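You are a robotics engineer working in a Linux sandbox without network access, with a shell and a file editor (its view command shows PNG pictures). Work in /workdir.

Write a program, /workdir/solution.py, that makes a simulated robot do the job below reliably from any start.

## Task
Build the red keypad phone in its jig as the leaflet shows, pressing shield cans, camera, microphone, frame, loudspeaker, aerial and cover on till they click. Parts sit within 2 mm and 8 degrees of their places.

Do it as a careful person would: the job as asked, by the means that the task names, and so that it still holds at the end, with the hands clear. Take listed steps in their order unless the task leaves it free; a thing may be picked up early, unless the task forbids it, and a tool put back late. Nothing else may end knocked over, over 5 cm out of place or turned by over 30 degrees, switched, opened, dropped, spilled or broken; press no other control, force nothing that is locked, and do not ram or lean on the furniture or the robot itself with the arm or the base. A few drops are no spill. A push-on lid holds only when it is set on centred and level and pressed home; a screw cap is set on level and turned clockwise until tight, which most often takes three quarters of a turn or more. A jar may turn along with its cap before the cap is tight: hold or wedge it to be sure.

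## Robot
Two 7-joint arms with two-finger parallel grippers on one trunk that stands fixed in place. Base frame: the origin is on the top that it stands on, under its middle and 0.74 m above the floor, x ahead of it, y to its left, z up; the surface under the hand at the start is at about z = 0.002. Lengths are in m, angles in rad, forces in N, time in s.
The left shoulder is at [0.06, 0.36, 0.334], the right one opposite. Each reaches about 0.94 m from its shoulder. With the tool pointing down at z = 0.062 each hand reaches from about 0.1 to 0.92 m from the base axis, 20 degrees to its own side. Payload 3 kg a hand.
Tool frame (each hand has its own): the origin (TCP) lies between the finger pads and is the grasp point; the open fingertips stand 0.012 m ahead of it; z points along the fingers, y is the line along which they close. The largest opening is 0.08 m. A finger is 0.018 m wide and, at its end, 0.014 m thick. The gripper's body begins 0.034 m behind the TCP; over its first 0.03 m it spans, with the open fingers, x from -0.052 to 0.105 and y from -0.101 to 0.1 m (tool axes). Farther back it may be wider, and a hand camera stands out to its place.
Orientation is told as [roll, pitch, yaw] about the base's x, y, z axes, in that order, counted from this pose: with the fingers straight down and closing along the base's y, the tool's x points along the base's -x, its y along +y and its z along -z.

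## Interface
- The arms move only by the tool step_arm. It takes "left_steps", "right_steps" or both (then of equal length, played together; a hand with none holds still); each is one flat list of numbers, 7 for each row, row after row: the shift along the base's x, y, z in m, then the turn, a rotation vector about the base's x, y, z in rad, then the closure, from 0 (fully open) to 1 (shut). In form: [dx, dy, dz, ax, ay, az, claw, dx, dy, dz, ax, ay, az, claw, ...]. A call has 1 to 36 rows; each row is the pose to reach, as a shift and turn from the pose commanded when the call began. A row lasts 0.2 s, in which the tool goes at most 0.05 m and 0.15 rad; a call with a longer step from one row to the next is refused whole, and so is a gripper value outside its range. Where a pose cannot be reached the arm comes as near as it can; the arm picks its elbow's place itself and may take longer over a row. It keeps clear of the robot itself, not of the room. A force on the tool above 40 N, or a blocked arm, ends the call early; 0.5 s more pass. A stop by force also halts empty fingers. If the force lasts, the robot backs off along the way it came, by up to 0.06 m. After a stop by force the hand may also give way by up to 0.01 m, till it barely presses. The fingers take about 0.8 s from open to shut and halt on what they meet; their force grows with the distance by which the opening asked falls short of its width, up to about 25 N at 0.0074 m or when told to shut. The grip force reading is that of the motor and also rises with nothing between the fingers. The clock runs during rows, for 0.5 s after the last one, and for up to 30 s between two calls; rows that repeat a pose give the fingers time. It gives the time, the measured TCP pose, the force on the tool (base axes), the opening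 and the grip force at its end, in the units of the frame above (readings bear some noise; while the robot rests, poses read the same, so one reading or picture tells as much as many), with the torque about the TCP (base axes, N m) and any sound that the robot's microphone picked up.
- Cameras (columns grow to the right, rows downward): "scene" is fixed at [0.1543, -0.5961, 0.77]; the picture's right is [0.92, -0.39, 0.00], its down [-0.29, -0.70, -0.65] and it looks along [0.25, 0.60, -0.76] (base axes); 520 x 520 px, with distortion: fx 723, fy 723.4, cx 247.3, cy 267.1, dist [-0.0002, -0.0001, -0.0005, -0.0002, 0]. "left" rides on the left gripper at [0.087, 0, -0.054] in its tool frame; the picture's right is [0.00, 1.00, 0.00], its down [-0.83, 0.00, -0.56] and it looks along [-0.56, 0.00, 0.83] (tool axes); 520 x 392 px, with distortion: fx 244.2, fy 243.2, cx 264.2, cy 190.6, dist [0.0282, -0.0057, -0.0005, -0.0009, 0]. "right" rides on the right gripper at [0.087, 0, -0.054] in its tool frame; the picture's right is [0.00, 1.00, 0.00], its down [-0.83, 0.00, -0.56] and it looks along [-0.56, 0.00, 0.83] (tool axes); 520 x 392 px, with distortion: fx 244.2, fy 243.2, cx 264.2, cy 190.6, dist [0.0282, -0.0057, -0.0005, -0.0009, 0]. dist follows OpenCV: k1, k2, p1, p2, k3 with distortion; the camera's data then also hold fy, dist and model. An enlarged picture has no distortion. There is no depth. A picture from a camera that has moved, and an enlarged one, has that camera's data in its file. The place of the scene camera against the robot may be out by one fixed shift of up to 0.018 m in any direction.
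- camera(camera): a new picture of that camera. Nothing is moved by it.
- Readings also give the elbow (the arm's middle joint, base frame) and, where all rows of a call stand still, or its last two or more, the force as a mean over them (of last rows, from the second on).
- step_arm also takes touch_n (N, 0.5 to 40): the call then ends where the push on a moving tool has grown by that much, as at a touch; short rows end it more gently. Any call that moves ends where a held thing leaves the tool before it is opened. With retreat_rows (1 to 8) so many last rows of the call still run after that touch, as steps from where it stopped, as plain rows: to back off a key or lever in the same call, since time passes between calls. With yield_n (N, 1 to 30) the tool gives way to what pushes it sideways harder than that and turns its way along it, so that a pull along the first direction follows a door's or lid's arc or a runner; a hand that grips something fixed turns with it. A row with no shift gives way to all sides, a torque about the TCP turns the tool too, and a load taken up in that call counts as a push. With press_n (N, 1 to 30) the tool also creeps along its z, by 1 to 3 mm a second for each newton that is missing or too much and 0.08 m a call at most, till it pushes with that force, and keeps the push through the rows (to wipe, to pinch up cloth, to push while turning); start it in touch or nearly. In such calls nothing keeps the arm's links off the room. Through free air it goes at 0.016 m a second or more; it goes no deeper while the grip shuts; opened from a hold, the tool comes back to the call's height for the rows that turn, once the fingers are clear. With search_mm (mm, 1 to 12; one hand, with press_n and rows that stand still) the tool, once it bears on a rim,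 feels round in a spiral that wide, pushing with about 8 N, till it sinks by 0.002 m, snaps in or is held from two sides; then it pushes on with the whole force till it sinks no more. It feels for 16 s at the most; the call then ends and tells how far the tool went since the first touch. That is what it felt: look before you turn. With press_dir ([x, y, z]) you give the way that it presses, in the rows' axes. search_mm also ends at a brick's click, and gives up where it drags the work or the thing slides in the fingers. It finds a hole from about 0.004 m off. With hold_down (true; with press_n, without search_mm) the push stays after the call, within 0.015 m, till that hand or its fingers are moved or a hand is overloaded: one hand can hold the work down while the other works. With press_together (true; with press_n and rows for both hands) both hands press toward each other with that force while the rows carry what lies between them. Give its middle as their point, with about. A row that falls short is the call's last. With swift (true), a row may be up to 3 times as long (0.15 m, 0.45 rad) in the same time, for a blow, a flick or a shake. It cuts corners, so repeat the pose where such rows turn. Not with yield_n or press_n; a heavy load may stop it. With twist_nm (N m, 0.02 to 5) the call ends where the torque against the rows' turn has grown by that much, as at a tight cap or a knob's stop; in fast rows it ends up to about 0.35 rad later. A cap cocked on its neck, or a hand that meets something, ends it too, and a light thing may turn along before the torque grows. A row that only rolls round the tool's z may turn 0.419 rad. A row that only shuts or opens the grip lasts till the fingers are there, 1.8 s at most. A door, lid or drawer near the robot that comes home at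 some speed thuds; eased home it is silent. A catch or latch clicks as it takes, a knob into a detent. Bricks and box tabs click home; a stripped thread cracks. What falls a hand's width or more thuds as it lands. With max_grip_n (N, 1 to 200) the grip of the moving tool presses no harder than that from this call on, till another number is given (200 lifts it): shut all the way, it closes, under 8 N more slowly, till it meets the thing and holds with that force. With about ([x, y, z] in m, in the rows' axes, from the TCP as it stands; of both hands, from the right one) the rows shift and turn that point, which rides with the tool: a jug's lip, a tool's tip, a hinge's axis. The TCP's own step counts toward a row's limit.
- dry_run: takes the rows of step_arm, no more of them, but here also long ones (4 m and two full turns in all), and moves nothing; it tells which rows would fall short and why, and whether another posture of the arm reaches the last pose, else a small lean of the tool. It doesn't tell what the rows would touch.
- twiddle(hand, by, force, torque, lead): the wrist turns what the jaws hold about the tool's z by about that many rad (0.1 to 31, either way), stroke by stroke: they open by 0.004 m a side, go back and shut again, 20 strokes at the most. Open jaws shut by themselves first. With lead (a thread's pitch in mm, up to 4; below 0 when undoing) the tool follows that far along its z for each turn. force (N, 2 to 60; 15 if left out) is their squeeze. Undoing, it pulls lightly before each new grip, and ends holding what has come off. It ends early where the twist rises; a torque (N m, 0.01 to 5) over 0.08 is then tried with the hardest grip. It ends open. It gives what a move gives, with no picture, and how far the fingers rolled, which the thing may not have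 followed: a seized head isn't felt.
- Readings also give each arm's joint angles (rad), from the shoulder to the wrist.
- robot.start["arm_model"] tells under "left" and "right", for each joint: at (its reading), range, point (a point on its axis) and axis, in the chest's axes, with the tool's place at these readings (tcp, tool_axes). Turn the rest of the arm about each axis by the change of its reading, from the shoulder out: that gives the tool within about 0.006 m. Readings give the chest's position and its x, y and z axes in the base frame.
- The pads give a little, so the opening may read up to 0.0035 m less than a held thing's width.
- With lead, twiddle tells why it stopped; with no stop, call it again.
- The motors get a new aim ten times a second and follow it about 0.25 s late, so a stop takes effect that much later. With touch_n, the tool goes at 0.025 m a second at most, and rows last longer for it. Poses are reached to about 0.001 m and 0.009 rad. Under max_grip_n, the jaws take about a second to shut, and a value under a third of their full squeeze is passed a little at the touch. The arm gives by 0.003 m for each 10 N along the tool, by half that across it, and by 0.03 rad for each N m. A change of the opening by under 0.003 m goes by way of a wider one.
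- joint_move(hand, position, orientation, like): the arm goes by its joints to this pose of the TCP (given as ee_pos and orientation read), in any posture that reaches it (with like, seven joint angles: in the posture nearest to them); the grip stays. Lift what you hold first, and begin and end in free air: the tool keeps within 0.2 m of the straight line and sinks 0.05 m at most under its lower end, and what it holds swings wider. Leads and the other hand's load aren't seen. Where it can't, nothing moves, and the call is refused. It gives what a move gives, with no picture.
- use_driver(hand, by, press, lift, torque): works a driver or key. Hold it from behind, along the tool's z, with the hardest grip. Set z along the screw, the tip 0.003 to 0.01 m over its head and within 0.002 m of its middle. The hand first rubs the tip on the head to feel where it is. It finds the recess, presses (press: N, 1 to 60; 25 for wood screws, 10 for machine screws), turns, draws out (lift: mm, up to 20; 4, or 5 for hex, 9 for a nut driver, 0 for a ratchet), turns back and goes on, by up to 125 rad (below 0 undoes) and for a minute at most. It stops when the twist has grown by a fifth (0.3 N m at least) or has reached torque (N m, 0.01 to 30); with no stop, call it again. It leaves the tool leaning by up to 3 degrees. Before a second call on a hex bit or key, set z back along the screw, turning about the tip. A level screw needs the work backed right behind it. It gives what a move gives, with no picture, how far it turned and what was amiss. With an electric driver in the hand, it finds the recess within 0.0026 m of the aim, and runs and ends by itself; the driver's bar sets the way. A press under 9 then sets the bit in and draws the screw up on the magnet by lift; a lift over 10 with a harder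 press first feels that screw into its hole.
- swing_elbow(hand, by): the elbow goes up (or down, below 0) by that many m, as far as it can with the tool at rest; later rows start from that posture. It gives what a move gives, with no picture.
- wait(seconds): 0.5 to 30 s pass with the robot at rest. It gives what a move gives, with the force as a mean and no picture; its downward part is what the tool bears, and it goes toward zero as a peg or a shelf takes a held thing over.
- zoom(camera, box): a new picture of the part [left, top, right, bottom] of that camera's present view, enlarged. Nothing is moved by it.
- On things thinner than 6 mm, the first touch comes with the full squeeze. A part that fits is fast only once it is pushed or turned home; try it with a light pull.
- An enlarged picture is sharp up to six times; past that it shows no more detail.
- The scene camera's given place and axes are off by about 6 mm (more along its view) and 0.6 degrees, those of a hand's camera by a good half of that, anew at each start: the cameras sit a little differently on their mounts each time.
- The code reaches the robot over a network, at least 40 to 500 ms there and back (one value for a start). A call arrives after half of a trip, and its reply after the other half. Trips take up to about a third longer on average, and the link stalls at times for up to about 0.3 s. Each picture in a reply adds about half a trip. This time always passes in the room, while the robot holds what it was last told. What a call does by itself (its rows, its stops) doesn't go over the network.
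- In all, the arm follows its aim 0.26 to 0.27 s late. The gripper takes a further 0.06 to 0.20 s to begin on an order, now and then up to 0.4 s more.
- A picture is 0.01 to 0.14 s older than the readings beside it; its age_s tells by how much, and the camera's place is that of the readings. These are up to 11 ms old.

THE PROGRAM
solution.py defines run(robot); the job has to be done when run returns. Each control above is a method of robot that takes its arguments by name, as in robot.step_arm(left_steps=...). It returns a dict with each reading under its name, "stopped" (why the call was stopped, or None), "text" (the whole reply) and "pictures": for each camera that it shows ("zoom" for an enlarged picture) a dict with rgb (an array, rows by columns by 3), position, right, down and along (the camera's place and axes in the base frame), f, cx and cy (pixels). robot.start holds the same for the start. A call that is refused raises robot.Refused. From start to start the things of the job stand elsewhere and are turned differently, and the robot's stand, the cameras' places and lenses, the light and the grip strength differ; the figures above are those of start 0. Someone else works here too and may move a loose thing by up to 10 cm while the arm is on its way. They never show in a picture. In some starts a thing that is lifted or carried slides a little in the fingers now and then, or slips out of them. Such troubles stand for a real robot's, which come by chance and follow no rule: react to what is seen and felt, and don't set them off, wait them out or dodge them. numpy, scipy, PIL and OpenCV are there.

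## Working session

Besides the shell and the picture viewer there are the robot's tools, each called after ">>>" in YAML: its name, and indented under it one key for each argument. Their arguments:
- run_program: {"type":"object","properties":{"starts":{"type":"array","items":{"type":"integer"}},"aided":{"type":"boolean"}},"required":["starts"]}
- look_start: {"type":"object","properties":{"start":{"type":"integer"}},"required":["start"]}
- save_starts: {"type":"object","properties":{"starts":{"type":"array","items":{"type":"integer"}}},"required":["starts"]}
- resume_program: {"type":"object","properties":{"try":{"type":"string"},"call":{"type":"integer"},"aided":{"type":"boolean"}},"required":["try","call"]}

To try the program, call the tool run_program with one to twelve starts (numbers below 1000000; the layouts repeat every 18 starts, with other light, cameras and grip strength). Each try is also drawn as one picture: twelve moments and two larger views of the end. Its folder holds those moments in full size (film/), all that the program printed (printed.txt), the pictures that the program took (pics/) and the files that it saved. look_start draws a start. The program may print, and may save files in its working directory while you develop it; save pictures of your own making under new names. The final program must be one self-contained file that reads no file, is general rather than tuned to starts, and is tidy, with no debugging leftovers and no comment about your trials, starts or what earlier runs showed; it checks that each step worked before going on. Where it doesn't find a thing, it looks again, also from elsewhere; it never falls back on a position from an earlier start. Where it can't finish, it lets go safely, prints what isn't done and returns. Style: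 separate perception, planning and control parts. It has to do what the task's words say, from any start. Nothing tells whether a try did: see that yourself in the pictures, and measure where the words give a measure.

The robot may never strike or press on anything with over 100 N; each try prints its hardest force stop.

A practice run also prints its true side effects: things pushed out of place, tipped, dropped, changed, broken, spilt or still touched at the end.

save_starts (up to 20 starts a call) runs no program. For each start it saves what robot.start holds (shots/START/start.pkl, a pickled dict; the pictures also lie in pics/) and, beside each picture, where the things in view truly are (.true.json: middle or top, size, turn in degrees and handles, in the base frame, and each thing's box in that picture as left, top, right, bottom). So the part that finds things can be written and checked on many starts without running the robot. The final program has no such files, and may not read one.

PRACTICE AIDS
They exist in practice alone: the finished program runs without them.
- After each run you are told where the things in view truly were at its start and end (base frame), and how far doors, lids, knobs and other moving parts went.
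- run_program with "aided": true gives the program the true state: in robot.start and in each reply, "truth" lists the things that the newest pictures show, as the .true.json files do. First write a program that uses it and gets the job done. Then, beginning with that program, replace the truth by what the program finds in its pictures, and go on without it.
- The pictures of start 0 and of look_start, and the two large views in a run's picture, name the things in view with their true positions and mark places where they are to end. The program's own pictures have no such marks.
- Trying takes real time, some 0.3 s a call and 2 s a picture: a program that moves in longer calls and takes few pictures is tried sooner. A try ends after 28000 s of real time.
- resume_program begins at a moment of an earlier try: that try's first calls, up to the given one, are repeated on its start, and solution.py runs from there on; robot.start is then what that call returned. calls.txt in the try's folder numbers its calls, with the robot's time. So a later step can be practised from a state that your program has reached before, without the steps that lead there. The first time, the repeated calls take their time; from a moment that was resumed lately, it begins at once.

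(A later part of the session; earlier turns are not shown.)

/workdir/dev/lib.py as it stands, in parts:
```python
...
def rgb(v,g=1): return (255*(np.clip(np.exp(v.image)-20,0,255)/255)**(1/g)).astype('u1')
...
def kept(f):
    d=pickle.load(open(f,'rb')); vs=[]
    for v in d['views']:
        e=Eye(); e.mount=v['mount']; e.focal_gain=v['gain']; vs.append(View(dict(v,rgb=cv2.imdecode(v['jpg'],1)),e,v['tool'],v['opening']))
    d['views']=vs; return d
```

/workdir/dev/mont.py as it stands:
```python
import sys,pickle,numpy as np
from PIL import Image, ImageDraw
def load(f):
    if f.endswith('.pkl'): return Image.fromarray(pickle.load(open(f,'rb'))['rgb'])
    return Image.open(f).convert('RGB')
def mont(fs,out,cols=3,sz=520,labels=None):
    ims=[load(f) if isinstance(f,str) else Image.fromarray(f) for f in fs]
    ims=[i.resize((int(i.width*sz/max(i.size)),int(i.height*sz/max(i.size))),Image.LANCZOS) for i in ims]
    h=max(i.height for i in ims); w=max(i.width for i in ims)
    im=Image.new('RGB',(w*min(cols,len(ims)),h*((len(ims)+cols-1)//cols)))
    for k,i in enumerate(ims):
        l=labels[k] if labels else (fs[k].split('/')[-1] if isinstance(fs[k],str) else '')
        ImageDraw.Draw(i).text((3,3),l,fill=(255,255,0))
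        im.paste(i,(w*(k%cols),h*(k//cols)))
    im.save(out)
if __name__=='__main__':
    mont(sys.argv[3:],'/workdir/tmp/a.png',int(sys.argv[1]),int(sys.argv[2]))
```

```bash
cd /workdir; for r in runs/057_* runs/055_* runs/054_*; do echo $r; grep -h -A14 "^== microphone" $r/printed.txt | grep -E "held|RESULT|release|before|plan" | cut -c1-200; done
```

```text
runs/057_start26
runs/057_start27
  plan microphone 186.83 -99.25 13.10 yaw -53.0 tilt 0.0 direct ('left', 0, 'cost 3.8 open 12 turn 0', '0.00 5.00 12.30 yaw -90.0 tilt 0.0')
  plan microphone 186.94 -99.65 13.10 yaw -53.9 tilt 0.0 direct ('left', 0, 'cost 3.8 open 12 turn 0', '0.00 5.00 12.30 yaw -90.0 tilt 0.0')
   before grip [-0.27  0.18 -0.  ] sup 0.88 F -0.1
   held [ 0.28 -0.01  1.23] [2.78 3.42 6.34] sup 0.83 w 6.70
   held [-0.02 -0.01 -0.05] [-0.95  1.36  0.17] sup 0.81 w 6.70
   release at [-0.   -0.    2.43] F 0.5
   RESULT microphone [ 0.02 -0.41 -0.38] [-4.55  2.23 -4.83] misfit 0.53 -0.00 sup 0.72 like 0.84
runs/057_start39
  plan microphone 255.54 -124.15 13.10 yaw -86.9 tilt 0.0 direct ('left', 0, 'cost 1.2 open 12 turn 0', '0.00 5.00 12.30 yaw -90.0 tilt 0.0')
  plan microphone 255.42 -124.32 13.10 yaw -85.5 tilt 0.0 direct ('left', 0, 'cost 1.2 open 12 turn 0', '0.00 5.00 12.30 yaw 90.0 tilt 0.0')
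   before grip [-0.59  0.84 -0.  ] sup 0.88 F 0.0
   held [0.36 0.   1.48] [ -3.05   6.09 -12.55] sup 0.61 w 6.40
   held [ 0.12  0.03 -0.04] [-0.99  7.04  6.02] sup 0.71 w 6.40
   release at [-0.   -0.    2.62] F -0.8
   RESULT microphone [-0.17  0.73 -0.29] [ 5.17 -0.34  9.35] misfit 1.04 0.05 sup 0.72 like 0.80
runs/057_start48
  plan microphone 293.97 245.89 13.10 yaw -86.0 tilt 0.0 direct ('right', 0, 'cost 3.6 open 12 turn 0', '0.00 5.00 12.30 yaw -90.0 tilt 0.0')
  plan microphone 293.34 245.97 13.10 yaw -86.4 tilt 0.0 direct ('right', 0, 'cost 2.1 open 12 turn 0', '0.00 5.00 12.30 yaw -90.0 tilt 0.0')
   before grip [ 0.12 -0.37 -0.  ] sup 0.88 F 0.2
   held [ 0.09 -0.01  1.4 ] [0.32 4.29 4.75] sup 0.87 w 6.20
   held [-0.01  0.   -0.  ] [ 0.16  1.39 -0.9 ] sup 0.86 w 6.20
   release at [0.   0.   2.87] F -0.7
   RESULT microphone [-0.09  0.04  1.65] [ 2.72 -0.12 19.5 ] misfit 0.86 1.84 sup 0.84 like 1.00
runs/057_start58
runs/057_start61
  plan microphone 319.20 321.35 13.10 yaw -99.7 tilt 0.0 direct ('left', 0, 'cost 4.3 open 12 turn 0', '0.00 5.00 12.30 yaw -90.0 tilt 0.0')
  plan microphone 319.15 321.78 13.10 yaw -99.7 tilt 0.0 direct ('left', 0, 'cost 4.3 open 12 turn 0', '0.00 5.00 12.30 yaw -90.0 tilt 0.0')
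   before grip [ 0.43  0.03 -0.  ] sup 0.91 F -0.6
   held [-0.19 -0.02  0.69] [ 0.65 -0.06 -5.08] sup 0.82 w 6.20
   held [ 0.03 -0.   -0.05] [-1.46 -1.4  -2.26] sup 0.81 w 6.20
   release at [-0.   -0.    1.83] F 0.3
   RESULT microphone [-0.05 -0.11  1.36] [ 1.94 -0.21 10.37] misfit 0.57 1.49 sup 0.83 like 0.99
runs/055_start21
runs/055_start23
  plan microphone 283.06 -126.27 13.10 yaw -88.6 tilt 0.0 direct ('left', 0, 'cost 1.1 open 12 turn 0', '0.00 5.00 12.30 yaw -90.0 tilt 0.0')
  plan microphone 283.31 -125.48 13.10 yaw -87.8 tilt 0.0 direct ('left', 0, 'cost 1.1 open 12 turn 0', '0.00 5.00 12.30 yaw 90.0 tilt 0.0')
   before grip [ 0.07  0.74 -0.  ] sup 0.88 F 0.2
   held [-0.15  0.01  1.46] [-2.74 -6.4   3.55] sup 0.82 w 6.40
   held [0.02 0.   0.  ] [ 0.21 -1.62 -1.97] sup 0.82 w 6.40
   release at [-0.    0.    2.68] F 1.2
   RESULT microphone [-0.17  0.88 -0.33] [ 2.93 -1.18  0.01] misfit 0.85 -0.10 sup 0.75 like 0.81
runs/055_start24
  plan microphone 254.01 -115.17 13.10 yaw -88.6 tilt 0.0 direct ('right', 0, 'cost 2.8 open 12 turn 0', '0.00 5.00 12.30 yaw 90.0 tilt 0.0')
  plan microphone 255.03 -115.19 13.10 yaw -88.2 tilt 0.0 direct ('right', 0, 'cost 2.7 open 12 turn 0', '0.00 5.00 12.30 yaw 90.0 tilt 0.0')
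   before grip [-0.27  0.34 -0.  ] sup 0.90 F 0.7
   held [-0.2   0.02  1.31] [-2.51 -5.38  3.36] sup 0.81 w 6.60
   held [ 0.05  0.   -0.04] [-0.01 -1.87 -2.24] sup 0.78 w 6.60
   release at [ 0.   -0.    2.33] F 0.1
   RESULT microphone [ 0.03  0.87 -0.41] [ 4.96 -0.96 -1.82] misfit 0.86 -0.07 sup 0.72 like 0.80
runs/055_start30
runs/055_start40
  plan microphone 147.68 261.67 13.10 yaw -75.9 tilt 0.0 aside None
  plan microphone 168.22 238.25 13.10 yaw -75.5 tilt 0.0 direct ('left', 0, 'cost 20.1 open 12 turn 270', '-0.00 -2.96 13.79 yaw -90.0 tilt 17.2')
  plan microphone 169.16 238.16 13.10 yaw -75.6 tilt 0.0 direct ('left', 0, 'cost 20.0 open 12 turn 270', '-0.00 -2.96 13.79 yaw -90.0 tilt 17.2')
   before grip [-0.83 -0.36  0.  ] sup 0.90 F 0.3
   held [0.01 0.67 2.2 ] [ 0.04 11.71  8.06] sup 0.84 w 6.00
   held [-0.11  0.01 -0.03] [ 0.13  3.12 -4.92] sup 0.91 w 6.00
   release at [-0.   -0.    7.75] F 0.2
   RESULT microphone [-0.15 -0.07  0.53] [-7.92 -1.41 -2.  ] misfit 0.27 1.09 sup 0.69 like 0.77
runs/055_start43
  plan microphone 317.34 320.72 13.10 yaw -99.7 tilt 0.0 direct ('left', 0, 'cost 4.3 open 12 turn 0', '0.00 5.00 12.30 yaw -90.0 tilt 0.0')
  plan microphone 318.47 321.82 13.10 yaw -99.8 tilt 0.0 direct ('left', 0, 'cost 4.3 open 12 turn 0', '0.00 5.00 12.30 yaw -90.0 tilt 0.0')
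   before grip [ 0.25  0.29 -0.  ] sup 0.91 F 0.3
   held [ 0.52 -0.    2.25] [ 2.97 -5.77 -9.76] sup 0.79 w 6.20
   held [ 0.04  0.   -0.02] [ 1.07 -2.37  0.96] sup 0.81 w 6.20
   release at [ 0.   -0.    3.52] F 0.2
   RESULT microphone [ 0.85 -1.85  1.4 ] [ 1.69 -0.4  10.18] misfit 2.47 1.52 sup 0.87 like 0.99
   RESULT microphone [0.21 0.05 0.22] [-0.37 -2.64  8.32] misfit 0.50 0.41 sup 0.80 like 0.98
  plan camera 338.83 174.47 13.10 yaw -99.1 tilt 0.0 direct ('left', 0, 'cost 3.6 open 13 turn 0', '0.00 0.00 13.30 yaw -90.0 tilt 0.0')
  plan camera 340.09 176.04 13.10 yaw -99.3 tilt 0.0 direct ('left', 0, 'cost 3.6 open 13 turn 0', '0.00 0.00 13.30 yaw -90.0 tilt 0.0')
   before grip [ 0.03  0.43 -0.  ] sup 0.75 F 0.3
   held [ 0.39 -0.01  0.92] [-1.39 -1.61 -0.02] sup 0.62 w 7.60
   held [ 0.   -0.01 -0.05] [ 0.06 -0.38  0.37] sup 0.70 w 7.60
runs/054_start14
  plan microphone 344.63 -55.15 2.51 yaw -89.9 tilt 1.3 direct ('left', 0, 'cost 2.4 open 12 turn 0', '0.00 -5.00 12.59 yaw 90.0 tilt 0.0')
  plan microphone 344.70 -54.86 2.00 yaw -86.3 tilt 0.0 direct ('left', 0, 'cost 3.3 open 12 turn 0', '0.00 5.00 12.60 yaw 90.0 tilt 0.0')
   before grip [0.15 0.21 0.  ] sup 0.90 F -0.5
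   held [-0.62  0.01  0.13] [-2.94 -1.45 -2.21] sup 0.78 w 6.40
   held [-0.02  0.01 -0.03] [ 0.46 -0.84 -1.17] sup 0.81 w 6.40
   release at [ 0.   -0.    0.79] F -0.3
   RESULT microphone [-0.49  1.46 -0.12] [1.35 0.09 2.72] misfit 1.63 -0.04 sup 0.69 like 0.74
runs/054_start18
  plan microphone 283.71 -55.92 13.10 yaw -90.3 tilt 0.0 direct ('left', 0, 'cost 1.1 open 12 turn 0', '0.00 5.00 12.30 yaw -90.0 tilt 0.0')
  plan microphone 283.69 -57.02 13.10 yaw -91.0 tilt 0.0 direct ('left', 0, 'cost 1.1 open 12 turn 0', '0.00 5.00 12.30 yaw -90.0 tilt 0.0')
   before grip [-0.04  0.1  -0.  ] sup 0.90 F 0.0
   held [ 0.13 -0.01  0.69] [3.   3.43 0.36] sup 0.82 w 6.50
   held [-0.04 -0.01 -0.01] [ 0.08  1.34 -1.52] sup 0.81 w 6.50
   release at [-0.    0.    2.15] F -0.7
   RESULT microphone [-0.09 -0.67 -0.44] [-5.52 -1.86  3.32] misfit 0.71 -0.02 sup 0.70 like 0.83
runs/054_start19
  plan microphone 309.59 -97.64 13.10 yaw -90.3 tilt 0.0 direct ('right', 0, 'cost 1.2 open 12 turn 0', '0.00 5.00 12.30 yaw -90.0 tilt 0.0')
  plan microphone 308.94 -96.77 13.10 yaw -89.3 tilt 0.0 direct ('right', 0, 'cost 1.2 open 12 turn 0', '0.00 5.00 12.30 yaw -90.0 tilt 0.0')
   before grip [-0.18  0.01 -0.  ] sup 0.92 F 0.2
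   held [ 0.22 -0.01  0.87] [1.42 2.45 2.47] sup 0.83 w 6.10
   held [-0.   -0.   -0.04] [-1.42  1.22 -0.08] sup 0.85 w 6.10
   release at [0.   0.   2.05] F 0.1
   RESULT microphone [ 0.12 -0.98 -0.45] [-6.54 -0.1  -0.2 ] misfit 0.87 -0.05 sup 0.70 like 0.82
runs/054_start20
  plan microphone 245.36 7.36 13.10 yaw -90.3 tilt 0.0 direct ('left', 0, 'cost 2.2 open 12 turn 0', '0.00 5.00 12.30 yaw -90.0 tilt 0.0')
  plan microphone 245.14 7.38 13.10 yaw -90.9 tilt 0.0 direct ('left', 0, 'cost 2.1 open 12 turn 0', '0.00 5.00 12.30 yaw -90.0 tilt 0.0')
   before grip [ 0.05 -0.51 -0.  ] sup 0.90 F -0.4
   held [ 0.08 -0.01  1.51] [1.34 5.76 2.39] sup 0.85 w 6.20
   held [-0.01 -0.   -0.02] [-0.49  1.    0.55] sup 0.86 w 6.20
   release at [-0.   0.   2.8] F 0.1
   RESULT microphone [0.23 0.01 1.69] [1.71 1.33 6.51] misfit 0.52 1.86 sup 0.84 like 0.99
runs/054_start22
  plan microphone 147.35 261.47 13.10 yaw -74.7 tilt 0.0 aside None
  plan microphone 169.12 240.65 13.10 yaw -76.6 tilt 0.0 direct ('left', 0, 'cost 20.1 open 12 turn 270', '-0.00 -2.96 13.79 yaw -90.0 tilt 17.2')
  plan microphone 168.29 239.47 13.10 yaw -76.2 tilt 0.0 direct ('left', 0, 'cost 20.0 open 12 turn 270', '-0.00 -2.96 13.79 yaw -90.0 tilt 17.2')
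   before grip [-0.11 -0.35 -0.  ] sup 0.88 F -0.5
   held [-0.21  0.44  1.42] [ 0.3  -3.51 -9.74] sup 0.80 w 6.20
runs/054_start25
  plan microphone 318.43 321.25 13.10 yaw -98.1 tilt 0.0 direct ('left', 0, 'cost 4.3 open 12 turn 0', '0.00 5.00 12.30 yaw -90.0 tilt 0.0')
  plan microphone 318.96 321.83 13.10 yaw -99.8 tilt 0.0 direct ('left', 0, 'cost 4.3 open 12 turn 0', '0.00 5.00 12.30 yaw -90.0 tilt 0.0')
   before grip [ 0.35 -0.52 -0.  ] sup 0.88 F 1.0
   held [-0.06 -0.01  1.25] [ 1.49 -5.69 -4.67] sup 0.85 w 6.20
   held [ 0.05 -0.   -0.01] [-0.77 -2.17  0.59] sup 0.86 w 6.20
   release at [-0.    0.    2.44] F 0.5
   RESULT microphone [0.12 0.22 1.69] [ 1.25 -1.99  4.34] misfit 0.39 1.87 sup 0.75 like 0.97
```

```bash
cd /workdir; cat tmp/t8.py; cat dev/lib.py; ls runs/057_start48 | grep -i -E "micro|camera"; ls runs/057_start61 | grep -i -E "micro|camera"; ls runs/057_start39 | grep -i -E "micro|camera"
```

```text
exec(open('/workdir/dev/lib.py').read())
ims=[]
for f in sys.argv[1:]:
    d=kept(glob.glob(f)[0]); n=[k for k in SHORT if k.replace(' ','_') in glob.glob(f)[0]][0]
    for v in d['views']: ims.append(overlay(v,[(M[SHORT[n]],d['result'])] if 'result' in d and 'held' not in f else []))
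mont(ims,'tmp/a.png',4,390)
import glob,pickle,sys,time
for f in sorted(glob.glob('/workdir/src/[a-z]_*.py')): exec(compile(open(f).read(),f,'exec'))
from PIL import Image
sys.path.insert(0,'/workdir/dev')
from mont import mont
np.set_printoptions(suppress=True,linewidth=170,precision=2)
D=np.radians
def eye0():
    e=Eye(); e.mount=NOMINAL_MOUNT@pose((.78,.56,-4.66),np.array([-1.54,-3.38,2.88])/1000); return e
def loadview(f,eye,bias=(-1.04,-.63,-.15,1.08e-3,.69e-3,-.21e-3)):
    p=pickle.load(open(f,'rb')); C=np.eye(4); C[:3,:3]=Rotation.from_matrix(np.array([p['right'],p['down'],p['along']]).T).as_matrix(); C[:3,3]=np.array(p['position'])*1000
    b=np.array(bias); C[:3,:3]=pose(turn=-b[3:])[:3,:3]@C[:3,:3]; C[:3,3]-=b[:3]
    v=View(p,eye,C@inverse(NOMINAL_MOUNT),1000*p.get('width',.08)); v.name=f.split('/')[-1]; return v
def rgb(v,g=1): return (255*(np.clip(np.exp(v.image)-20,0,255)/255)**(1/g)).astype('u1')
def overlay(v,items,g=1,cover=()):
    im=rgb(v,g).copy()
    for m,T in items:
        t=Trace(m,T,v,.6,cover); o,w=t.nearest(.25)
        for u,wi in zip(t.pixels,w): cv2.circle(im,(int(u[0]*16),int(u[1]*16)),18,(0,255,0) if wi>.4 else (255,0,255),-1,cv2.LINE_AA,4)
    return im
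def desc(T): return '%.2f %.2f %.2f yaw %.1f tilt %.1f'%(*T[:3,3],np.degrees(yaw_of(T)),np.degrees(tilt_of(T)))
def loadv2(f,eye):
    p=pickle.load(open(f,'rb')); v=View(p,eye,p['tool'],1000*p['width']); v.name=f.split('/')[-1]; return v
def ortho(v,T,x0,x1,y0,y1,z,res=.1):
    g=np.mgrid[y1:y0:-res,x0:x1:res]; P=apply(T,np.dstack([g[1],g[0],np.full(g[0].shape,z)])); px=v.project(P)
    ok=np.all((px>0)&(px<PICTURE-1),-1); return v.sample(px),ok
def log(*a,**k): print(*a,**k)
NAMES={'front shell':'shell','keypad':'keypad','display':'display','earpiece':'earpiece','circuit board':'board','vibration motor':'motor','earphone jack':'jack','torch module':'torch','sim card':'sim','phone battery':'battery','large shield can':'lcan','small shield can':'scan','phone camera':'camera','microphone':'microphone','inner frame':'frame','round loudspeaker':'speaker','aerial':'aerial','back cover':'cover'}
def survey(k):
    s=pickle.load(open(f'/workdir/surveys/{k}.pkl','rb')); eyes={'left':Eye(),'right':Eye()}
    s['V']=[]
    for st in s['st']:
        e=eyes[st['side']]; e.balance(st['views'][4]['rgb']); s['V'].append([View(d,e,d['tool'],1000*d['width']) for d in st['views']])
    return s
def sheet_rgb(sh,g=1): 
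    im=np.clip(np.exp(sh.image)-20,0,255)*sh.valid[...,None]; return np.ascontiguousarray(np.uint8(255*(im/255)**(1/g)).transpose(1,0,2)[::-1,::-1])
def truth_poses(s):
    out={}
    for n,t in s['truth'].items():
        if n in NAMES: out[NAMES[n]]=flat(t['centre'][0]*1000,t['centre'][1]*1000,t['foot_top_z'][0]*1000,D(t['yaw']))
    return out
M=dict(shell=shell_model(),earpiece=earpiece_model(),display=display_model(),keypad=keypad_model(),board=board_model(),scan=can_model(15,13,2.6),lcan=can_model(24,20,2.6),microphone=microphone_model(),camera=camera_model(),frame=frame_model(),aerial=aerial_model(),motor=motor_model(),speaker=loudspeaker_model(),sim=sim_model(),torch=torch_model(),jack=jack_model(),battery=battery_model(),cover=cover_model())
SHORT=dict(zip(['front shell','earpiece','display','keypad','circuit board','small shield can','large shield can','microphone','camera','inner frame','aerial','vibration motor','loudspeaker','SIM card','torch','earphone jack','battery','back cover'],M))
def keep(*a,**k): pass
def kept(f):
    d=pickle.load(open(f,'rb')); vs=[]
    for v in d['views']:
        e=Eye(); e.mount=v['mount']; e.focal_gain=v['gain']; vs.append(View(dict(v,rgb=cv2.imdecode(v['jpg'],1)),e,v['tool'],v['opening']))
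    d['views']=vs; return d
044_found_microphone.pkl
045_held_microphone.pkl
046_held_microphone.pkl
047_set_microphone.pkl
048_set_microphone.pkl
049_found_camera.pkl
050_held_camera.pkl
051_held_camera.pkl
052_set_camera.pkl
053_set_camera.pkl
037_found_microphone.pkl
038_held_microphone.pkl
039_held_microphone.pkl
040_set_microphone.pkl
041_set_microphone.pkl
042_found_camera.pkl
043_held_camera.pkl
044_held_camera.pkl
045_set_camera.pkl
046_set_camera.pkl
038_found_microphone.pkl
039_held_microphone.pkl
040_held_microphone.pkl
041_set_microphone.pkl
042_set_microphone.pkl
043_found_camera.pkl
044_held_camera.pkl
045_held_camera.pkl
046_set_camera.pkl
047_set_camera.pkl
```

```bash
cd /workdir; cat dev/devlog.py dev/devrun.py dev/build.sh dev/sum.sh dev/off.py; sed -n 1,94p src/c_see.py
```

```text
import pickle, time
np.set_printoptions(suppress=True,linewidth=170,precision=2)
D=np.radians
def desc(T): return '%.2f %.2f %.2f yaw %.1f tilt %.1f'%(*T[:3,3],np.degrees(yaw_of(T)),np.degrees(tilt_of(T)))
def log(*a,**k): print(*a,**k)
_kept=[0]
def keep(name,views,**data):
    if not views: return
    _kept[0]+=1
    vs=[dict(jpg=cv2.imencode('.jpg',np.uint8(np.clip(np.exp(v.image)-19.5,0,255)),[1,97])[1],f=v.focal,cx=v.centre[0],cy=v.centre[1],tool=v.tool,opening=v.opening,mount=v.eye.mount,gain=v.eye.focal_gain) for v in views]
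    pickle.dump(dict(views=vs,**data),open('%03d_%s.pkl'%(_kept[0],name.replace(' ','_')),'wb'))

# ---- dev only: checkpoints and resuming ----
import copy, zlib
RESUME = None
_calls = [0]
_call = Link.call
def _counted(self, control, **a):
    r = _call(self, control, **a); _calls[0] += 1
    if r.get('heard'): log('      heard', r['heard'], 'at call', _calls[0], control)
    if r.get('stopped'): log('      stopped', r['stopped'], 'at call', _calls[0], control)
    for t in r.get('truth') or []: TRUTH[t['name']] = t
    return r
TRUTH = {}
_TN = {'torch': 'torch module', 'SIM card': 'sim card', 'battery': 'phone battery', 'camera': 'phone camera', 'loudspeaker': 'round loudspeaker'}
def truth_of(part):
    t = TRUTH.get(_TN.get(part.name, part.name))
    return t and 'true %s yaw %s tilt %s' % (np.round(np.array(t['centre']) * 1000).astype(int), t['yaw'], t['tilt'])
Link.call = _counted
_install = Builder.install
def _save(b):
    things = [b.bench.jig, *b.bench.trays, *b.bench.parts]
    g = b.bench.ground
    st = dict(calls=_calls[0], start={k: v for k, v in b.start.items() if k != 'pictures'}, sounds=b.link.sounds,
              reply={k: v for k, v in b.link.reply.items() if k != 'pictures'},
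              things={t.name: {k: v for k, v in vars(t).items() if k in ('pose', 'leads', 'fitted', 'failed_grasps', 'placed', 'clicked', 'presses', 'doubts', 'nudges', 'misses', 'hauled', 'shaken', 'tries', 'side')} for t in things},
              stands=[([t.name for t in things if t.model is m][0], T) for m, T in b.bench.stands],
              ground=(g.blue, g.green, g.blue_mat, g.green_mat), room=(b.room.far_wall, b.room.left_wall, b.room.heights.astype('f4')),
              hands=[dict(eye=vars(h.eye), other=h.planner.other, asked_opening=h.asked_opening, reluctance=h.reluctance, unfit=h in b.arms.unfit) for h in b.arms.hands])
    open('state_%04d.pk' % _calls[0], 'wb').write(zlib.compress(pickle.dumps(st), 1))
def _saving(self, part):
    _save(self); log(' -- try', part.name, truth_of(part), 'call', _calls[0], 'real %.0f' % (time.time() - _t0))
    return _install(self, part)
Builder.install = _saving
_init = Builder.__init__
def _keeping(self, robot):
    _init(self, robot); self.start = robot.start
Builder.__init__ = _keeping
_t0 = time.time()
def restore(path, robot=None):
    st = pickle.loads(zlib.decompress(open(path, 'rb').read()))
    class R: start = dict(st['start'], pictures={'scene': {'position': [.1543, -.5961, .77]}})
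    b = Builder(R); b.link.robot = robot; b.link.reply = st['reply']; b.link.sounds = set() if isinstance(st['sounds'], list) else st['sounds']; _calls[0] = st['calls']
    things = {t.name: t for t in [b.bench.jig, *b.bench.trays, *b.bench.parts]}
    for n, d in st['things'].items(): vars(things[n]).update(d)
    b.bench.stands = [(things[n].model, T) for n, T in st['stands']]
    g = b.bench.ground = Ground([]) if False else Ground.__new__(Ground)
    g.points = np.dstack([np.moveaxis(np.indices(g.SHAPE), 0, -1) * g.CELL + g.CORNER, np.full(g.SHAPE, MAT_TOP)])
    g.blue, g.green, g.blue_mat, g.green_mat = st['ground']; b.room.furnish(*st['room'])
    for h, d in zip(b.arms.hands, st['hands']):
        vars(h.eye).update(d['eye']); h.planner.other = d['other']; h.asked_opening = d['asked_opening']; h.reluctance = d['reluctance']
        if d['unfit']: b.arms.unfit.append(h)
    b.arms.choose_parking(b.bench.jig.pose[:2, 3]); b.arms.working = min(b.arms.hands, key=lambda h: h.reluctance)
    for p in b.bench.parts: p.clicked, p.placed = p.clicked or p.fitted, p.placed or p.fitted
    return b
_run = run
def run(robot):
    if not RESUME: return _run(robot)
    b = restore(RESUME, robot); b.build(); b.finish()
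#!/bin/bash
# dev/build.sh [extra.py] : src + dev helpers + extras -> solution.py.  R=runs/NNN_startK/state_CALL.pk dev/build.sh resumes from that checkpoint
cd /workdir; cat src/[a-z]_*.py dev/devlog.py dev/devrun.py "$@" > solution.py
if [ -n "$R" ]; then echo "RESUME = '/workdir/$R'" >> solution.py; fi
python -m py_compile solution.py; python -m pyflakes solution.py 2>/dev/null | grep -v redefinition | head
#!/bin/bash
# dev/sum.sh NNN : one summary per try
for d in /workdir/runs/$1_start*; do f=$d/printed.txt
echo "$(basename $d): snaps $(grep -o 'heard.*' $f | grep -o snap | wc -l) pops $(grep 'heard' $f | grep -c pop) tries $(grep -c ' -- try' $f) refused $(grep -c '^refused' $f) highcarry $(grep -c 'low None' $f) | $(tail -2 $f | tr '\n' ' ' | cut -c1-90)"
awk '/^== /{p=$0; sub(/ clock.*/,"",p)} /^(the |stopped|there|no hand|joint_move|step_arm|Traceback)/{print "      ",p,":",substr($0,1,110)} /heard/&&!/heard snap at/{print "      ",p,":",$0} /^  (haul|rake|slide)/{print "      ",p,":",$0}' $f | uniq -c | head -${2:-12}
done
# offline: restore a checkpoint
exec(open('/workdir/dev/lib.py').read())
exec(open('/workdir/dev/devrun.py').read())
def state(k,which=-1):
    fs=sorted(glob.glob(f'/workdir/runs/03[46]_start{k}/state_*.pk'))+sorted(glob.glob(f'/workdir/runs/039_start{k}/state_*.pk'))
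    return restore(fs[which]) if fs else None
# ======================================================================================
# Perception: hand cameras
# ======================================================================================

PICTURE = np.array([520, 392])
NOMINAL_FOCAL = 244.0
NOMINAL_MOUNT = np.array([[0, -0.8271, -0.5621, 86.5], [1, 0, 0, 0], [0, -0.5621, 0.8271, -53.7], [0, 0, 0, 1]])
MAT_BLUE = np.array([46, 107, 130])


def is_blue(rgb):
    red, green, blue = np.moveaxis(np.asarray(rgb, np.float32), -1, 0)
    return (blue > 1.8 * red) & (green > 1.7 * red) & (blue > green) & (blue > 30)


def is_green(rgb):
    red, green, blue = np.moveaxis(np.asarray(rgb, np.float32), -1, 0)
    return (green > 1.35 * red) & (green > 1.08 * blue) & (green > 30)


class Eye:
    """A hand camera: how it sits on its tool, and how its reported place differs from the tool's readings."""

    def __init__(self):
        self.mount = NOMINAL_MOUNT.copy()
        self.focal_gain = 1.0
        self.colour_gain = np.ones(3)
        self.differences, self.blues = [], np.zeros((0, 3))

    def balance(self, rgb):
        """Sets the colour gains by the blue mat, where the picture shows some of it."""
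        pixels = rgb[::6, ::6]
        self.blues = np.vstack([self.blues, pixels[is_blue(pixels)]])
        if len(self.blues) > 200:
            self.colour_gain = MAT_BLUE / np.median(self.blues, axis=0)

    def tool_pose(self, picture, reading):
        """The tool's pose from the camera's reported place, which is steadier than the reading."""
        camera = np.eye(4)
        axes = np.array([picture["right"], picture["down"], picture["along"]]).T
        camera[:3, :3], camera[:3, 3] = Rotation.from_matrix(axes).as_matrix(), 1000 * np.array(picture["position"])
        expected = reading @ NOMINAL_MOUNT
        self.differences.append(np.r_[camera[:3, 3] - expected[:3, 3], rotvec(camera @ inverse(expected))])
        bias = np.mean(self.differences, axis=0)
        camera[:3, :3] = pose(turn=-bias[3:])[:3, :3] @ camera[:3, :3]
        return shifted(camera, -bias[:3]) @ inverse(NOMINAL_MOUNT)


class View:
    """One enlarged picture, with the pose of the tool and the opening of the fingers at the time."""

    def __init__(self, picture, eye, tool, opening):
        self.image = log_colour(picture["rgb"] * eye.colour_gain)
        self.focal, self.centre = picture["f"], np.array([picture["cx"], picture["cy"]])
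        self.eye, self.tool, self.opening = eye, tool, opening

    @property
    def camera(self):
        return self.tool @ self.eye.mount

    def project(self, points):
        local = apply(inverse(self.camera), points)
        return local[..., :2] / np.maximum(local[..., 2:], 1.0) * self.focal * self.eye.focal_gain + self.centre

    def pixel_size(self, point):
        return np.linalg.norm(point - self.camera[:3, 3]) / self.focal

    def sees(self, points, margin=3):
        """Whether the points lie in the picture, and not behind a finger."""
        pixels = self.project(points)
        inside = np.all((pixels > margin) & (pixels < PICTURE - 1 - margin), axis=-1)
        start = self.eye.mount[:3, 3]
        rays = apply(inverse(self.tool), points) - start
        half = self.opening / 2
        for side, (width, thickness, z0, z1) in itertools.product((-1, 1), [(9.5, 15, -12, 12.3), (14, 32, -45, -8)]):
            corners = np.array([[-width, side * (half + 0.6), z0], [width, side * (half + thickness), z1]])
            crossings = (corners.reshape(2, *[1] * (rays.ndim - 1), 3) - start) / (rays + 1e-9)
            enter, leave = crossings.min(0).max(-1), crossings.max(0).min(-1)
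            inside &= (enter > leave) | (enter > 0.995)
        return inside

    def sample(self, pixels, blur=0.0):
        image = cv2.GaussianBlur(self.image, (0, 0), blur) if blur > 0.6 else self.image
        return cv2.remap(image, pixels.astype(np.float32), None, cv2.INTER_LINEAR, borderMode=cv2.BORDER_REPLICATE)

    def shows(self, test, points):
        """Whether the points, in rows and columns, are in view and their colour passes the test."""
        return self.sees(points) & test(np.exp(self.sample(self.project(points), 0.8)) - 20)


# ======================================================================================
# Perception: fitting a model's edges to pictures
# ======================================================================================
```

```bash
cd /workdir; cat > tmp/t15.py <<'E'
exec(open('/workdir/dev/lib.py').read())
ims=[]
for r,ns in (('057_start48',(44,45,46,47)),('057_start61',(37,38,39,40)),('057_start39',(38,39,40,41))):
    for n in ns:
        f=glob.glob(f'runs/{r}/{n:03d}_*.pkl')[0]; d=kept(f); v=d['views'][-1 if 'found' in f else 0] if 'set' not in f else d['views'][2]
        ims.append(rgb(v,1.3))
mont(ims,'tmp/a.png',4,390)
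E
python tmp/t15.py
```

```text
(no output)
```

View /workdir/tmp/a.png

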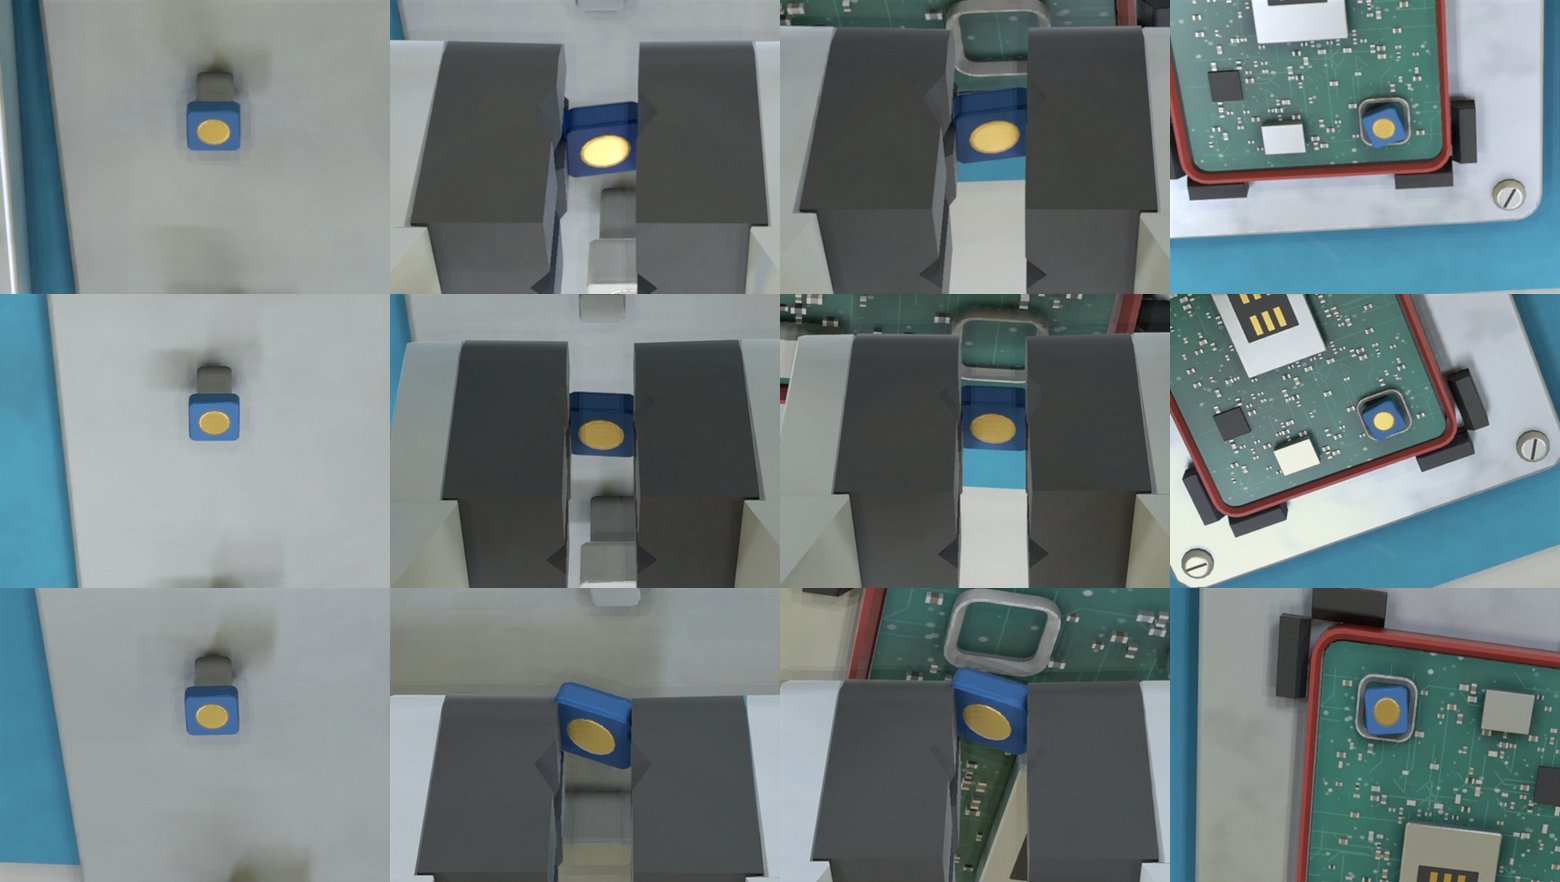

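```bash
cd /workdir; grep -n "def board_model" -A22 src/b_models.py; sed -n 1,75p src/b_models.py
```

```text
178:def board_model():
179-    chips = [(-9, 29, 17.7, 13.5, 2.4), (13.5, 29, 8.5, 6.4, 2.4), (-12, 6, 9.2, 9.2, 1.7), (3, 7, 6.2, 7.2, 1.7),
180-             (-16, -44, 6.1, 6.1, 1.7)]
181-    contacts = [Patch(box(x, y, 1.3, 4.2), 3.5, GOLD) for x in (-2.5, 0, 2.5) for y in (-18.3, -25.3)]
182-    return Model(
183-        [Patch(box(0, 0, 50, 124, 3), 1.0, GREEN, foot=0)]
184-        + pocket(box(0, 50, 11.4, 11.4, 1.8), box(0, 50, 8.9, 8.9, 0.6), 3.6, 1.0, STEEL, GREEN)
185-        + pocket(box(14, -53, 9.8, 9.8, 2.2), box(14, -53, 7.5, 7.5, 1.2), 2.5, 1.0, STEEL, GREEN)
186-        + [Patch(box(-9, 29, 22.1, 18, 1), 2.3, STEEL), Patch(box(-9, 29, 20.6, 16.4, 0.4), 1, GREEN, lip=2.7),
187-           Patch(box(13.5, 29, 13.1, 10.9, 1), 2.3, STEEL), Patch(box(13.5, 29, 11.6, 9.4, 0.4), 1, GREEN, lip=2.7)]
188-        + [Patch(box(x, y, w, h), z, CHIP) for x, y, w, h, z in chips]
189-        + [Patch(box(15, 4.1, 4, 6), 2.1, STEEL), Patch(box(-6.1, -54.9, 8, 6), 2.8, STEEL),
190-           Patch(box(0, -21.8, 17, 27, 0.5), 3.3, STEEL), Patch(box(0, -21.8, 10.9, 12.8), 3.45, CHIP)] + contacts)
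191-
192-
193-def can_model(width, length, height):
194-    holes = [Patch(disc(sx * width / 4, sy * length / 4, 1.05), height, BLACK) for sx in (-1, 1) for sy in (-1, 1)]
195-    return Model([Patch(box(0, 0, width - 0.15, length - 0.15, 1.2), height - 0.2, STEEL, foot=0)] + holes, symmetry=2)
196-
197-
198-def microphone_model():
199-    return Model([Patch(box(0, 0, 7, 7, 0.9), 2.1, (58, 96, 144), foot=0), Patch(disc(0, 0, 4.35), 2.3, GOLD)],
200-                 symmetry=4)
# ======================================================================================
# Part models: flat patches stacked from the bottom up, as seen from above.
# A part's origin is the middle of its underside, and its +y points to the phone's top.
# ======================================================================================


def box(x, y, width, length, radius=0.0):
    """Counter-clockwise outline of a rectangle with rounded corners."""
    outline = []
    for quarter, (sx, sy) in enumerate([(1, 1), (-1, 1), (-1, -1), (1, -1)]):
        for angle in (quarter + np.linspace(0, 1, 7 if radius else 1)) * np.pi / 2:
            outline.append([x + sx * (width / 2 - radius) + radius * np.cos(angle),
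                            y + sy * (length / 2 - radius) + radius * np.sin(angle)])
    return np.array(outline)


def disc(x, y, diameter):
    angles = np.linspace(0, 2 * np.pi, 32, endpoint=False)
    return np.c_[x + diameter / 2 * np.cos(angles), y + diameter / 2 * np.sin(angles)]


@dataclass
class Patch:
    outline: np.ndarray
    z: float
    colour: tuple = None  # None: an opening
    foot: float = None  # the patch tops a block that reaches down to here
    lip: float = None  # height of a recess's edge


def pocket(outer, inner, top, floor, rim_colour, floor_colour):
    """A rim with a chamfered lead-in round a recess."""
    return [Patch(outer, top, rim_colour), Patch(inner, floor, floor_colour, lip=top - 1)]


def log_colour(rgb):
    return np.log(np.asarray(rgb, np.float32) + 20)


class Model:
    """The shape and look of a thing: a height map, sample points on its edges and on its faces."""

    CELL = 0.2

    def __init__(self, patches, symmetry=1):
        self.patches, self.symmetry = patches, symmetry
        corners = np.vstack([p.outline for p in patches])
        self.size = np.r_[np.ptp(corners, axis=0), max(p.z for p in patches)]
        self.radius = np.linalg.norm(corners, axis=1).max()
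        self.corner = corners.min(0) - 2
        self.labels = np.full(np.ceil((self.size[1::-1] + 4) / self.CELL).astype(int), -1, np.int32)
        for i, patch in enumerate(patches):
            cells = np.round((patch.outline - self.corner) / self.CELL * 16).astype(np.int32)
            cv2.fillPoly(self.labels, [cells], i, shift=4)
        self.known = np.array([p.colour is not None for p in patches] + [False])
        self.heights = np.where(self.known, [p.z for p in patches] + [0], -np.inf)
        self.colours = log_colour([p.colour or (0, 0, 0) for p in patches] + [(0, 0, 0)])
        self.points, self.normals, self.contrasts, self.owners = self._edge_samples()
        self.face_points, self.face_owners = self._face_samples()
        self.template = self._template()

    def label_at(self, xy):
        cells = np.round((xy[..., :2] - self.corner) / self.CELL).astype(int)
        cells = np.clip(cells, 0, np.array(self.labels.shape[::-1]) - 1)
        return self.labels[cells[..., 1], cells[..., 0]]

    def height_at(self, xy):
        return self.heights[self.label_at(xy)]

    def _edge_samples(self):
        samples = []
        for i, patch in enumerate(self.patches):
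            ring = np.vstack([patch.outline, patch.outline[:1]])
            along = np.r_[0, np.cumsum(np.linalg.norm(np.diff(ring, axis=0), axis=1))]
            count = int(max(12, along[-1] / np.clip(self.radius / 14, 0.5, 2.5)))
```

```bash
cd /workdir; cat src/g_hand.py
```

```text
# ======================================================================================
# Control
# ======================================================================================

SIDES = ("left", "right")
MOST_ROWS = 36
BLOCKED = 6.0  # newtons against the fingers where they should be free


class Trouble(Exception):
    """A step did not work; the job looks again and tries anew."""


class Refusal(Trouble):
    """The robot has not carried out a call."""


class Link:
    """Makes the calls to the robot, and keeps the latest readings and what was heard and felt."""

    def __init__(self, robot):
        self.robot, self.reply, self.sounds = robot, robot.start, set()
        self.knocks = []  # where the hands were when a call was stopped by force

    def call(self, control, **arguments):
        try:
            reply = getattr(self.robot, control)(**arguments)
        except self.robot.Refused as refusal:
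            raise Refusal(f"{control} was refused: {refusal}") from None
        self.sounds.update(sound.strip() for sound in (reply.get("heard") or "").split(","))
        if "clock" in reply and "left_ee_pos" in reply:
            self.reply = reply
            if "passed its limit" in (reply.get("stopped") or ""):
                self.knocks += [1000 * np.array(reply[f"{side}_ee_pos"]) for side in SIDES]
        return reply

    def has_heard(self, sound):
        """Whether the sound has come since this was last asked."""
        heard = sound in self.sounds
        self.sounds.discard(sound)
        return heard

    def has_knocked(self, point, radius):
        """Whether a hand has knocked against something near the point since this was last asked."""
        knocks, self.knocks = self.knocks, []
        return any(np.linalg.norm(spot - point) < radius for spot in knocks)


class Hand:
    """One arm with its gripper and camera."""

    def __init__(self, side, link, room):
        self.side, self.link = side, link
        chest = np.eye(4)
        chest[:3, :3] = Rotation.from_matrix(np.array(link.reply["chest axes"]).T).as_matrix()
        chest[:3, 3] = 1000 * np.array(link.reply["chest position"])
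        scene_camera = 1000 * np.array(link.reply["pictures"]["scene"]["position"])
        self.planner = Planner(Kinematics(link.reply["arm_model"][side], chest), room, chest[:3, 3], scene_camera)
        self.eye = Eye()
        self.asked_opening = FULL_OPENING
        self.reluctance = 0.0  # to use this hand rather than the other
        self.swaying = False

    def reading(self, name):
        return np.array(self.link.reply[f"{self.side}_{name}"])

    @property
    def joints(self):
        return self.reading("joint angles")

    @property
    def tool(self):
        turn = Rotation.from_euler("xyz", self.reading("orientation")).as_rotvec()
        return pose(1000 * self.reading("ee_pos"), turn) @ FINGERS_DOWN

    @property
    def yaw(self):
        return yaw_of(self.tool @ FINGERS_DOWN)

    @property
    def opening(self):
        return 1000 * float(self.reading("width"))

    @property
    def push(self):
        return float(self.reading("contact_force")[2])

    def rows(self, shifts, openings=None, yaws=0.0, **options):
        """Runs rows of shifts and turns from the present pose. Tells why it stopped, if it did."""
        openings = np.broadcast_to(self.asked_opening if openings is None else openings, len(shifts))
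        turns = np.outer(np.broadcast_to(yaws, len(shifts)), UP)
        rows = np.c_[np.array(shifts) / 1000, turns, np.clip(1 - openings / FULL_OPENING, 0, 1)]
        self.asked_opening = openings[-1]
        return self.link.call("step_arm", **{f"{self.side}_steps": rows.ravel().tolist()}, **options)["stopped"]

    def shift(self, shift, pace=45.0, **options):
        """Moves in a straight line, by about the pace in each row."""
        count = min(int(np.linalg.norm(shift) / pace) + 1, MOST_ROWS)
        return self.rows(np.arange(1, count + 1)[:, None] / count * np.array(shift), **options)

    def set_opening(self, opening, rows=1):
        if abs(opening - self.asked_opening) > 0.5:
            self.rows(np.zeros((rows, 3)), np.linspace(self.opening, min(opening, FULL_OPENING), rows + 1)[1:])

    def move_joints(self, T, like):
        """One even turn of the joints. False if the robot refuses it."""
        orientation = Rotation.from_matrix((T @ FINGERS_DOWN)[:3, :3]).as_euler("xyz")
        try:
            reply = self.link.call("joint_move", hand=self.side, position=(T[:3, 3] / 1000).tolist(),
                                   orientation=orientation.tolist(), like=np.array(like).tolist())
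        except Refusal:
            log("refused")
            return False
        if reply["stopped"]:
            raise Trouble(reply["stopped"])
        return True

    def reach(self, T):
        """A short move that keeps the arm's posture. Tells whether the hand has got there."""
        self.swaying = False
        if self.move_joints(T, self.joints):
            return True
        stopped = self.shift(T[:3, 3] - self.tool[:3, 3], pace=5)
        if stopped:
            raise Trouble(stopped)
        return np.linalg.norm(T[:3, 3] - self.tool[:3, 3]) < 2.5

    def move_near(self, T):
        if not self.reach(T):
            self.give_up(T)

    def give_up(self, *poses):
        self.planner.missed += poses
        raise Trouble(f"the {self.side} hand does not get there")

    def rise(self):
        """Goes up to the height for travel. Close to the arm's base, that may only be reached farther out."""
        T, outward = at_height(self.tool, self.planner.floor), unit(from_base([self], self.tool))
        if self.tool[2, 3] < T[2, 3] - 1.5 and not any(self.reach(shifted(T, out * outward)) for out in (0, 15, 35)):
            self.give_up(T)

    def follow(self, goal, T=None, splits=3):
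        """Turns the joints evenly to the goal, where the tool is at T. What is refused whole is tried in halves."""
        if self.move_joints(self.planner.kinematics.forward(goal)[2][0] if T is None else T, goal):
            return True
        if not splits:
            self.planner.shun(goal)
        return splits and self.follow((self.joints + goal) / 2, None, splits - 1) and self.follow(goal, T, splits - 1)

    def go(self, *poses, then=()):
        """Travels to the first pose, in a posture from which the others can be reached."""
        if np.abs(poses[0] - self.tool)[:3, :3].max() < 0.1 and np.linalg.norm(poses[0][:3, 3] - self.tool[:3, 3]) < 2:
            return
        self.rise()
        self.swaying = True
        for _ in range(4):
            way = self.planner.way_to(self.joints, poses, then)
            if way is None and not self.back_out(poses):
                break
            if way and all(self.travel(q, poses[0] if q is way[-1] else None) for q in way):
                return
        self.give_up(*poses)

    def travel(self, goal, T):
        before = self.joints
        arrived = self.follow(goal, T)
        if np.abs(self.joints - before).max() > 0.05:
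            self.planner.visited = [before, *self.planner.visited[:30]]
        return arrived

    def back_out(self, poses):
        """Where no way leads on to poses that can be reached, an empty hand goes a step back along the way it came."""
        planner = self.planner
        if len(planner.load) or not planner.visited or np.isinf(planner.effort(poses)):
            return False
        log("   back out")
        return self.follow(planner.visited.pop(0))

    def settle(self, T, sideways, upward):
        """Comes down to a near pose, anew until the arm lands within the tolerances. False if it meets something."""
        for attempt in range(7):
            self.move_near(raised(T, 2.5))
            if self.push < BLOCKED:
                self.move_near(T)
            if self.push >= BLOCKED:
                return False
            within = np.array([sideways, sideways, upward]) + 0.03 * attempt
            if np.all(np.abs(self.tool - T)[:3, 3] < within + 0.2) and np.all(np.abs(self.steady_tool() - T)[:3, 3] < within):
                return True
        if np.abs(self.tool - T)[:3, 3].max() > 1.3:
            self.give_up(T)
        return True

    def steady_tool(self):
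        return self.zoom(PICTURE / 2, 6).tool

    def holds(self, width, squeeze):
        return width - squeeze + 0.7 < self.opening < width + 2.5 and self.reading("grasp_force") > 1.5

    def let_go(self):
        """Whatever went before: sets down what the fingers hold, and rises."""
        if len(self.planner.load) and self.reading("grasp_force") > 1.5:
            self.shift((0, 0, TIP - self.tool[2, 3]), pace=4, touch_n=3)
        self.planner.carry()
        if self.tool[2, 3] < TRAVEL_HEIGHT - 6:
            self.set_opening(min(self.opening + 4, FULL_OPENING))
            self.shift((0, 0, TRAVEL_HEIGHT - self.tool[2, 3]), pace=10)

    def press(self, most):
        """Presses down in small steps until the force is reached or a click is heard. Tells whether one was."""
        self.link.call("wait", seconds=0.5)
        idle = self.push
        for _ in range(20):
            self.rows([(0, 0, -0.45), (0, 0, -0.9), (0, 0, -0.9), (0, 0, -0.9)])
            log("    press z %.2f F %.1f" % (self.tool[2, 3] - TIP, self.push - idle))
            if self.link.has_heard("snap"):
                return True
            if self.push - idle > most - 2:
                break
        return False

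    def touch_down(self, force):
        """Sinks till the fingertips bear on what lies under them."""
        self.rows(np.zeros((8, 3)), press_n=force, press_dir=[0, 0, -1])
        log("    touch z %.2f F %.1f" % (self.tool[2, 3] - TIP, self.push))

    def drag(self, shift, turn, wiggle=0.0):
        """Bears lightly on what lies under the fingers, moves and turns with it, and lifts off."""
        self.touch_down(2)
        shares, angles = np.r_[np.linspace(0, 1, 22), np.ones(MOST_ROWS - 22)], np.linspace(0, 2 * np.pi, 10)
        shifts = np.outer(shares, shift)
        shifts[22:32, :2] += wiggle * np.c_[np.cos(angles), np.sin(angles)]
        self.rows(shifts, yaws=turn * shares**1.5, press_n=2, press_dir=[0, 0, -1])
        log("    drag z %.2f F %.1f" % (self.tool[2, 3] - TIP, self.push))
        self.shift((0, 0, 8), pace=4)

    def zoom(self, middle, power):
        if self.swaying:
            self.link.call("wait", seconds=0.5)
            self.swaying = False
        half = PICTURE / 2 / power
        middle = np.clip(middle, half, PICTURE - half)
        box = np.clip(np.r_[middle - half, middle + half], 0, np.tile(PICTURE, 2))
        picture = self.link.call("zoom", camera=self.side, box=box.tolist())["pictures"]["zoom"]
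        if power == 1:
            self.eye.balance(picture["rgb"])
        return View(picture, self.eye, self.eye.tool_pose(picture, self.tool), self.opening)

    def look(self, point, radius):
        """A picture of a ball round the point."""
        local = apply(inverse(self.tool @ self.eye.mount), point)
        middle = PICTURE / 2 + NOMINAL_FOCAL * local[:2] / local[2]
        return self.zoom(middle, np.clip(PICTURE[1] / 2 * local[2] / NOMINAL_FOCAL / (radius + 0.03 * local[2]), 1.05, 6))

    def overview(self):
        """The whole picture, and four enlarged ones that cover the bench below."""
        return self.zoom(PICTURE / 2, 1), [self.zoom(np.array(middle), 2.6)
                                           for middle in itertools.product((166, 358), (76, 218))]


class Arms:
    """Both hands. One works while the other waits out of the way."""

    def __init__(self, link, room):
        self.hands = [Hand(side, link, room) for side in SIDES]
        self.unfit, self.parking, self.working = [], {}, None

    def other(self, hand):
        return self.hands[hand is self.hands[0]]

    def choose_parking(self, work):
        for hand in self.hands:
            hand.planner.other = NOBODY
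            self.parking[hand] = parking(hand, work)

    def free(self):
        """The hands, for planning as if each had the other one parked."""
        for hand in self.hands:
            other = self.other(hand)
            hand.planner.other = other.planner.body(self.parking[other][1])
        return self.hands

    def park(self, hand):
        other, T = self.other(hand), self.parking[hand][0]
        hand.planner.other = other.planner.body(other.joints)
        if np.linalg.norm(T[:3, 3] - hand.tool[:3, 3]) > 20:
            hand.go(T)

    def use(self, hand):
        other = self.other(hand)
        self.park(other)
        hand.planner.other = other.planner.body(other.joints)
        self.working = hand
        hand.reluctance, other.reluctance = 0.0, 1.5 + 20 * (other in self.unfit)
        return hand
```

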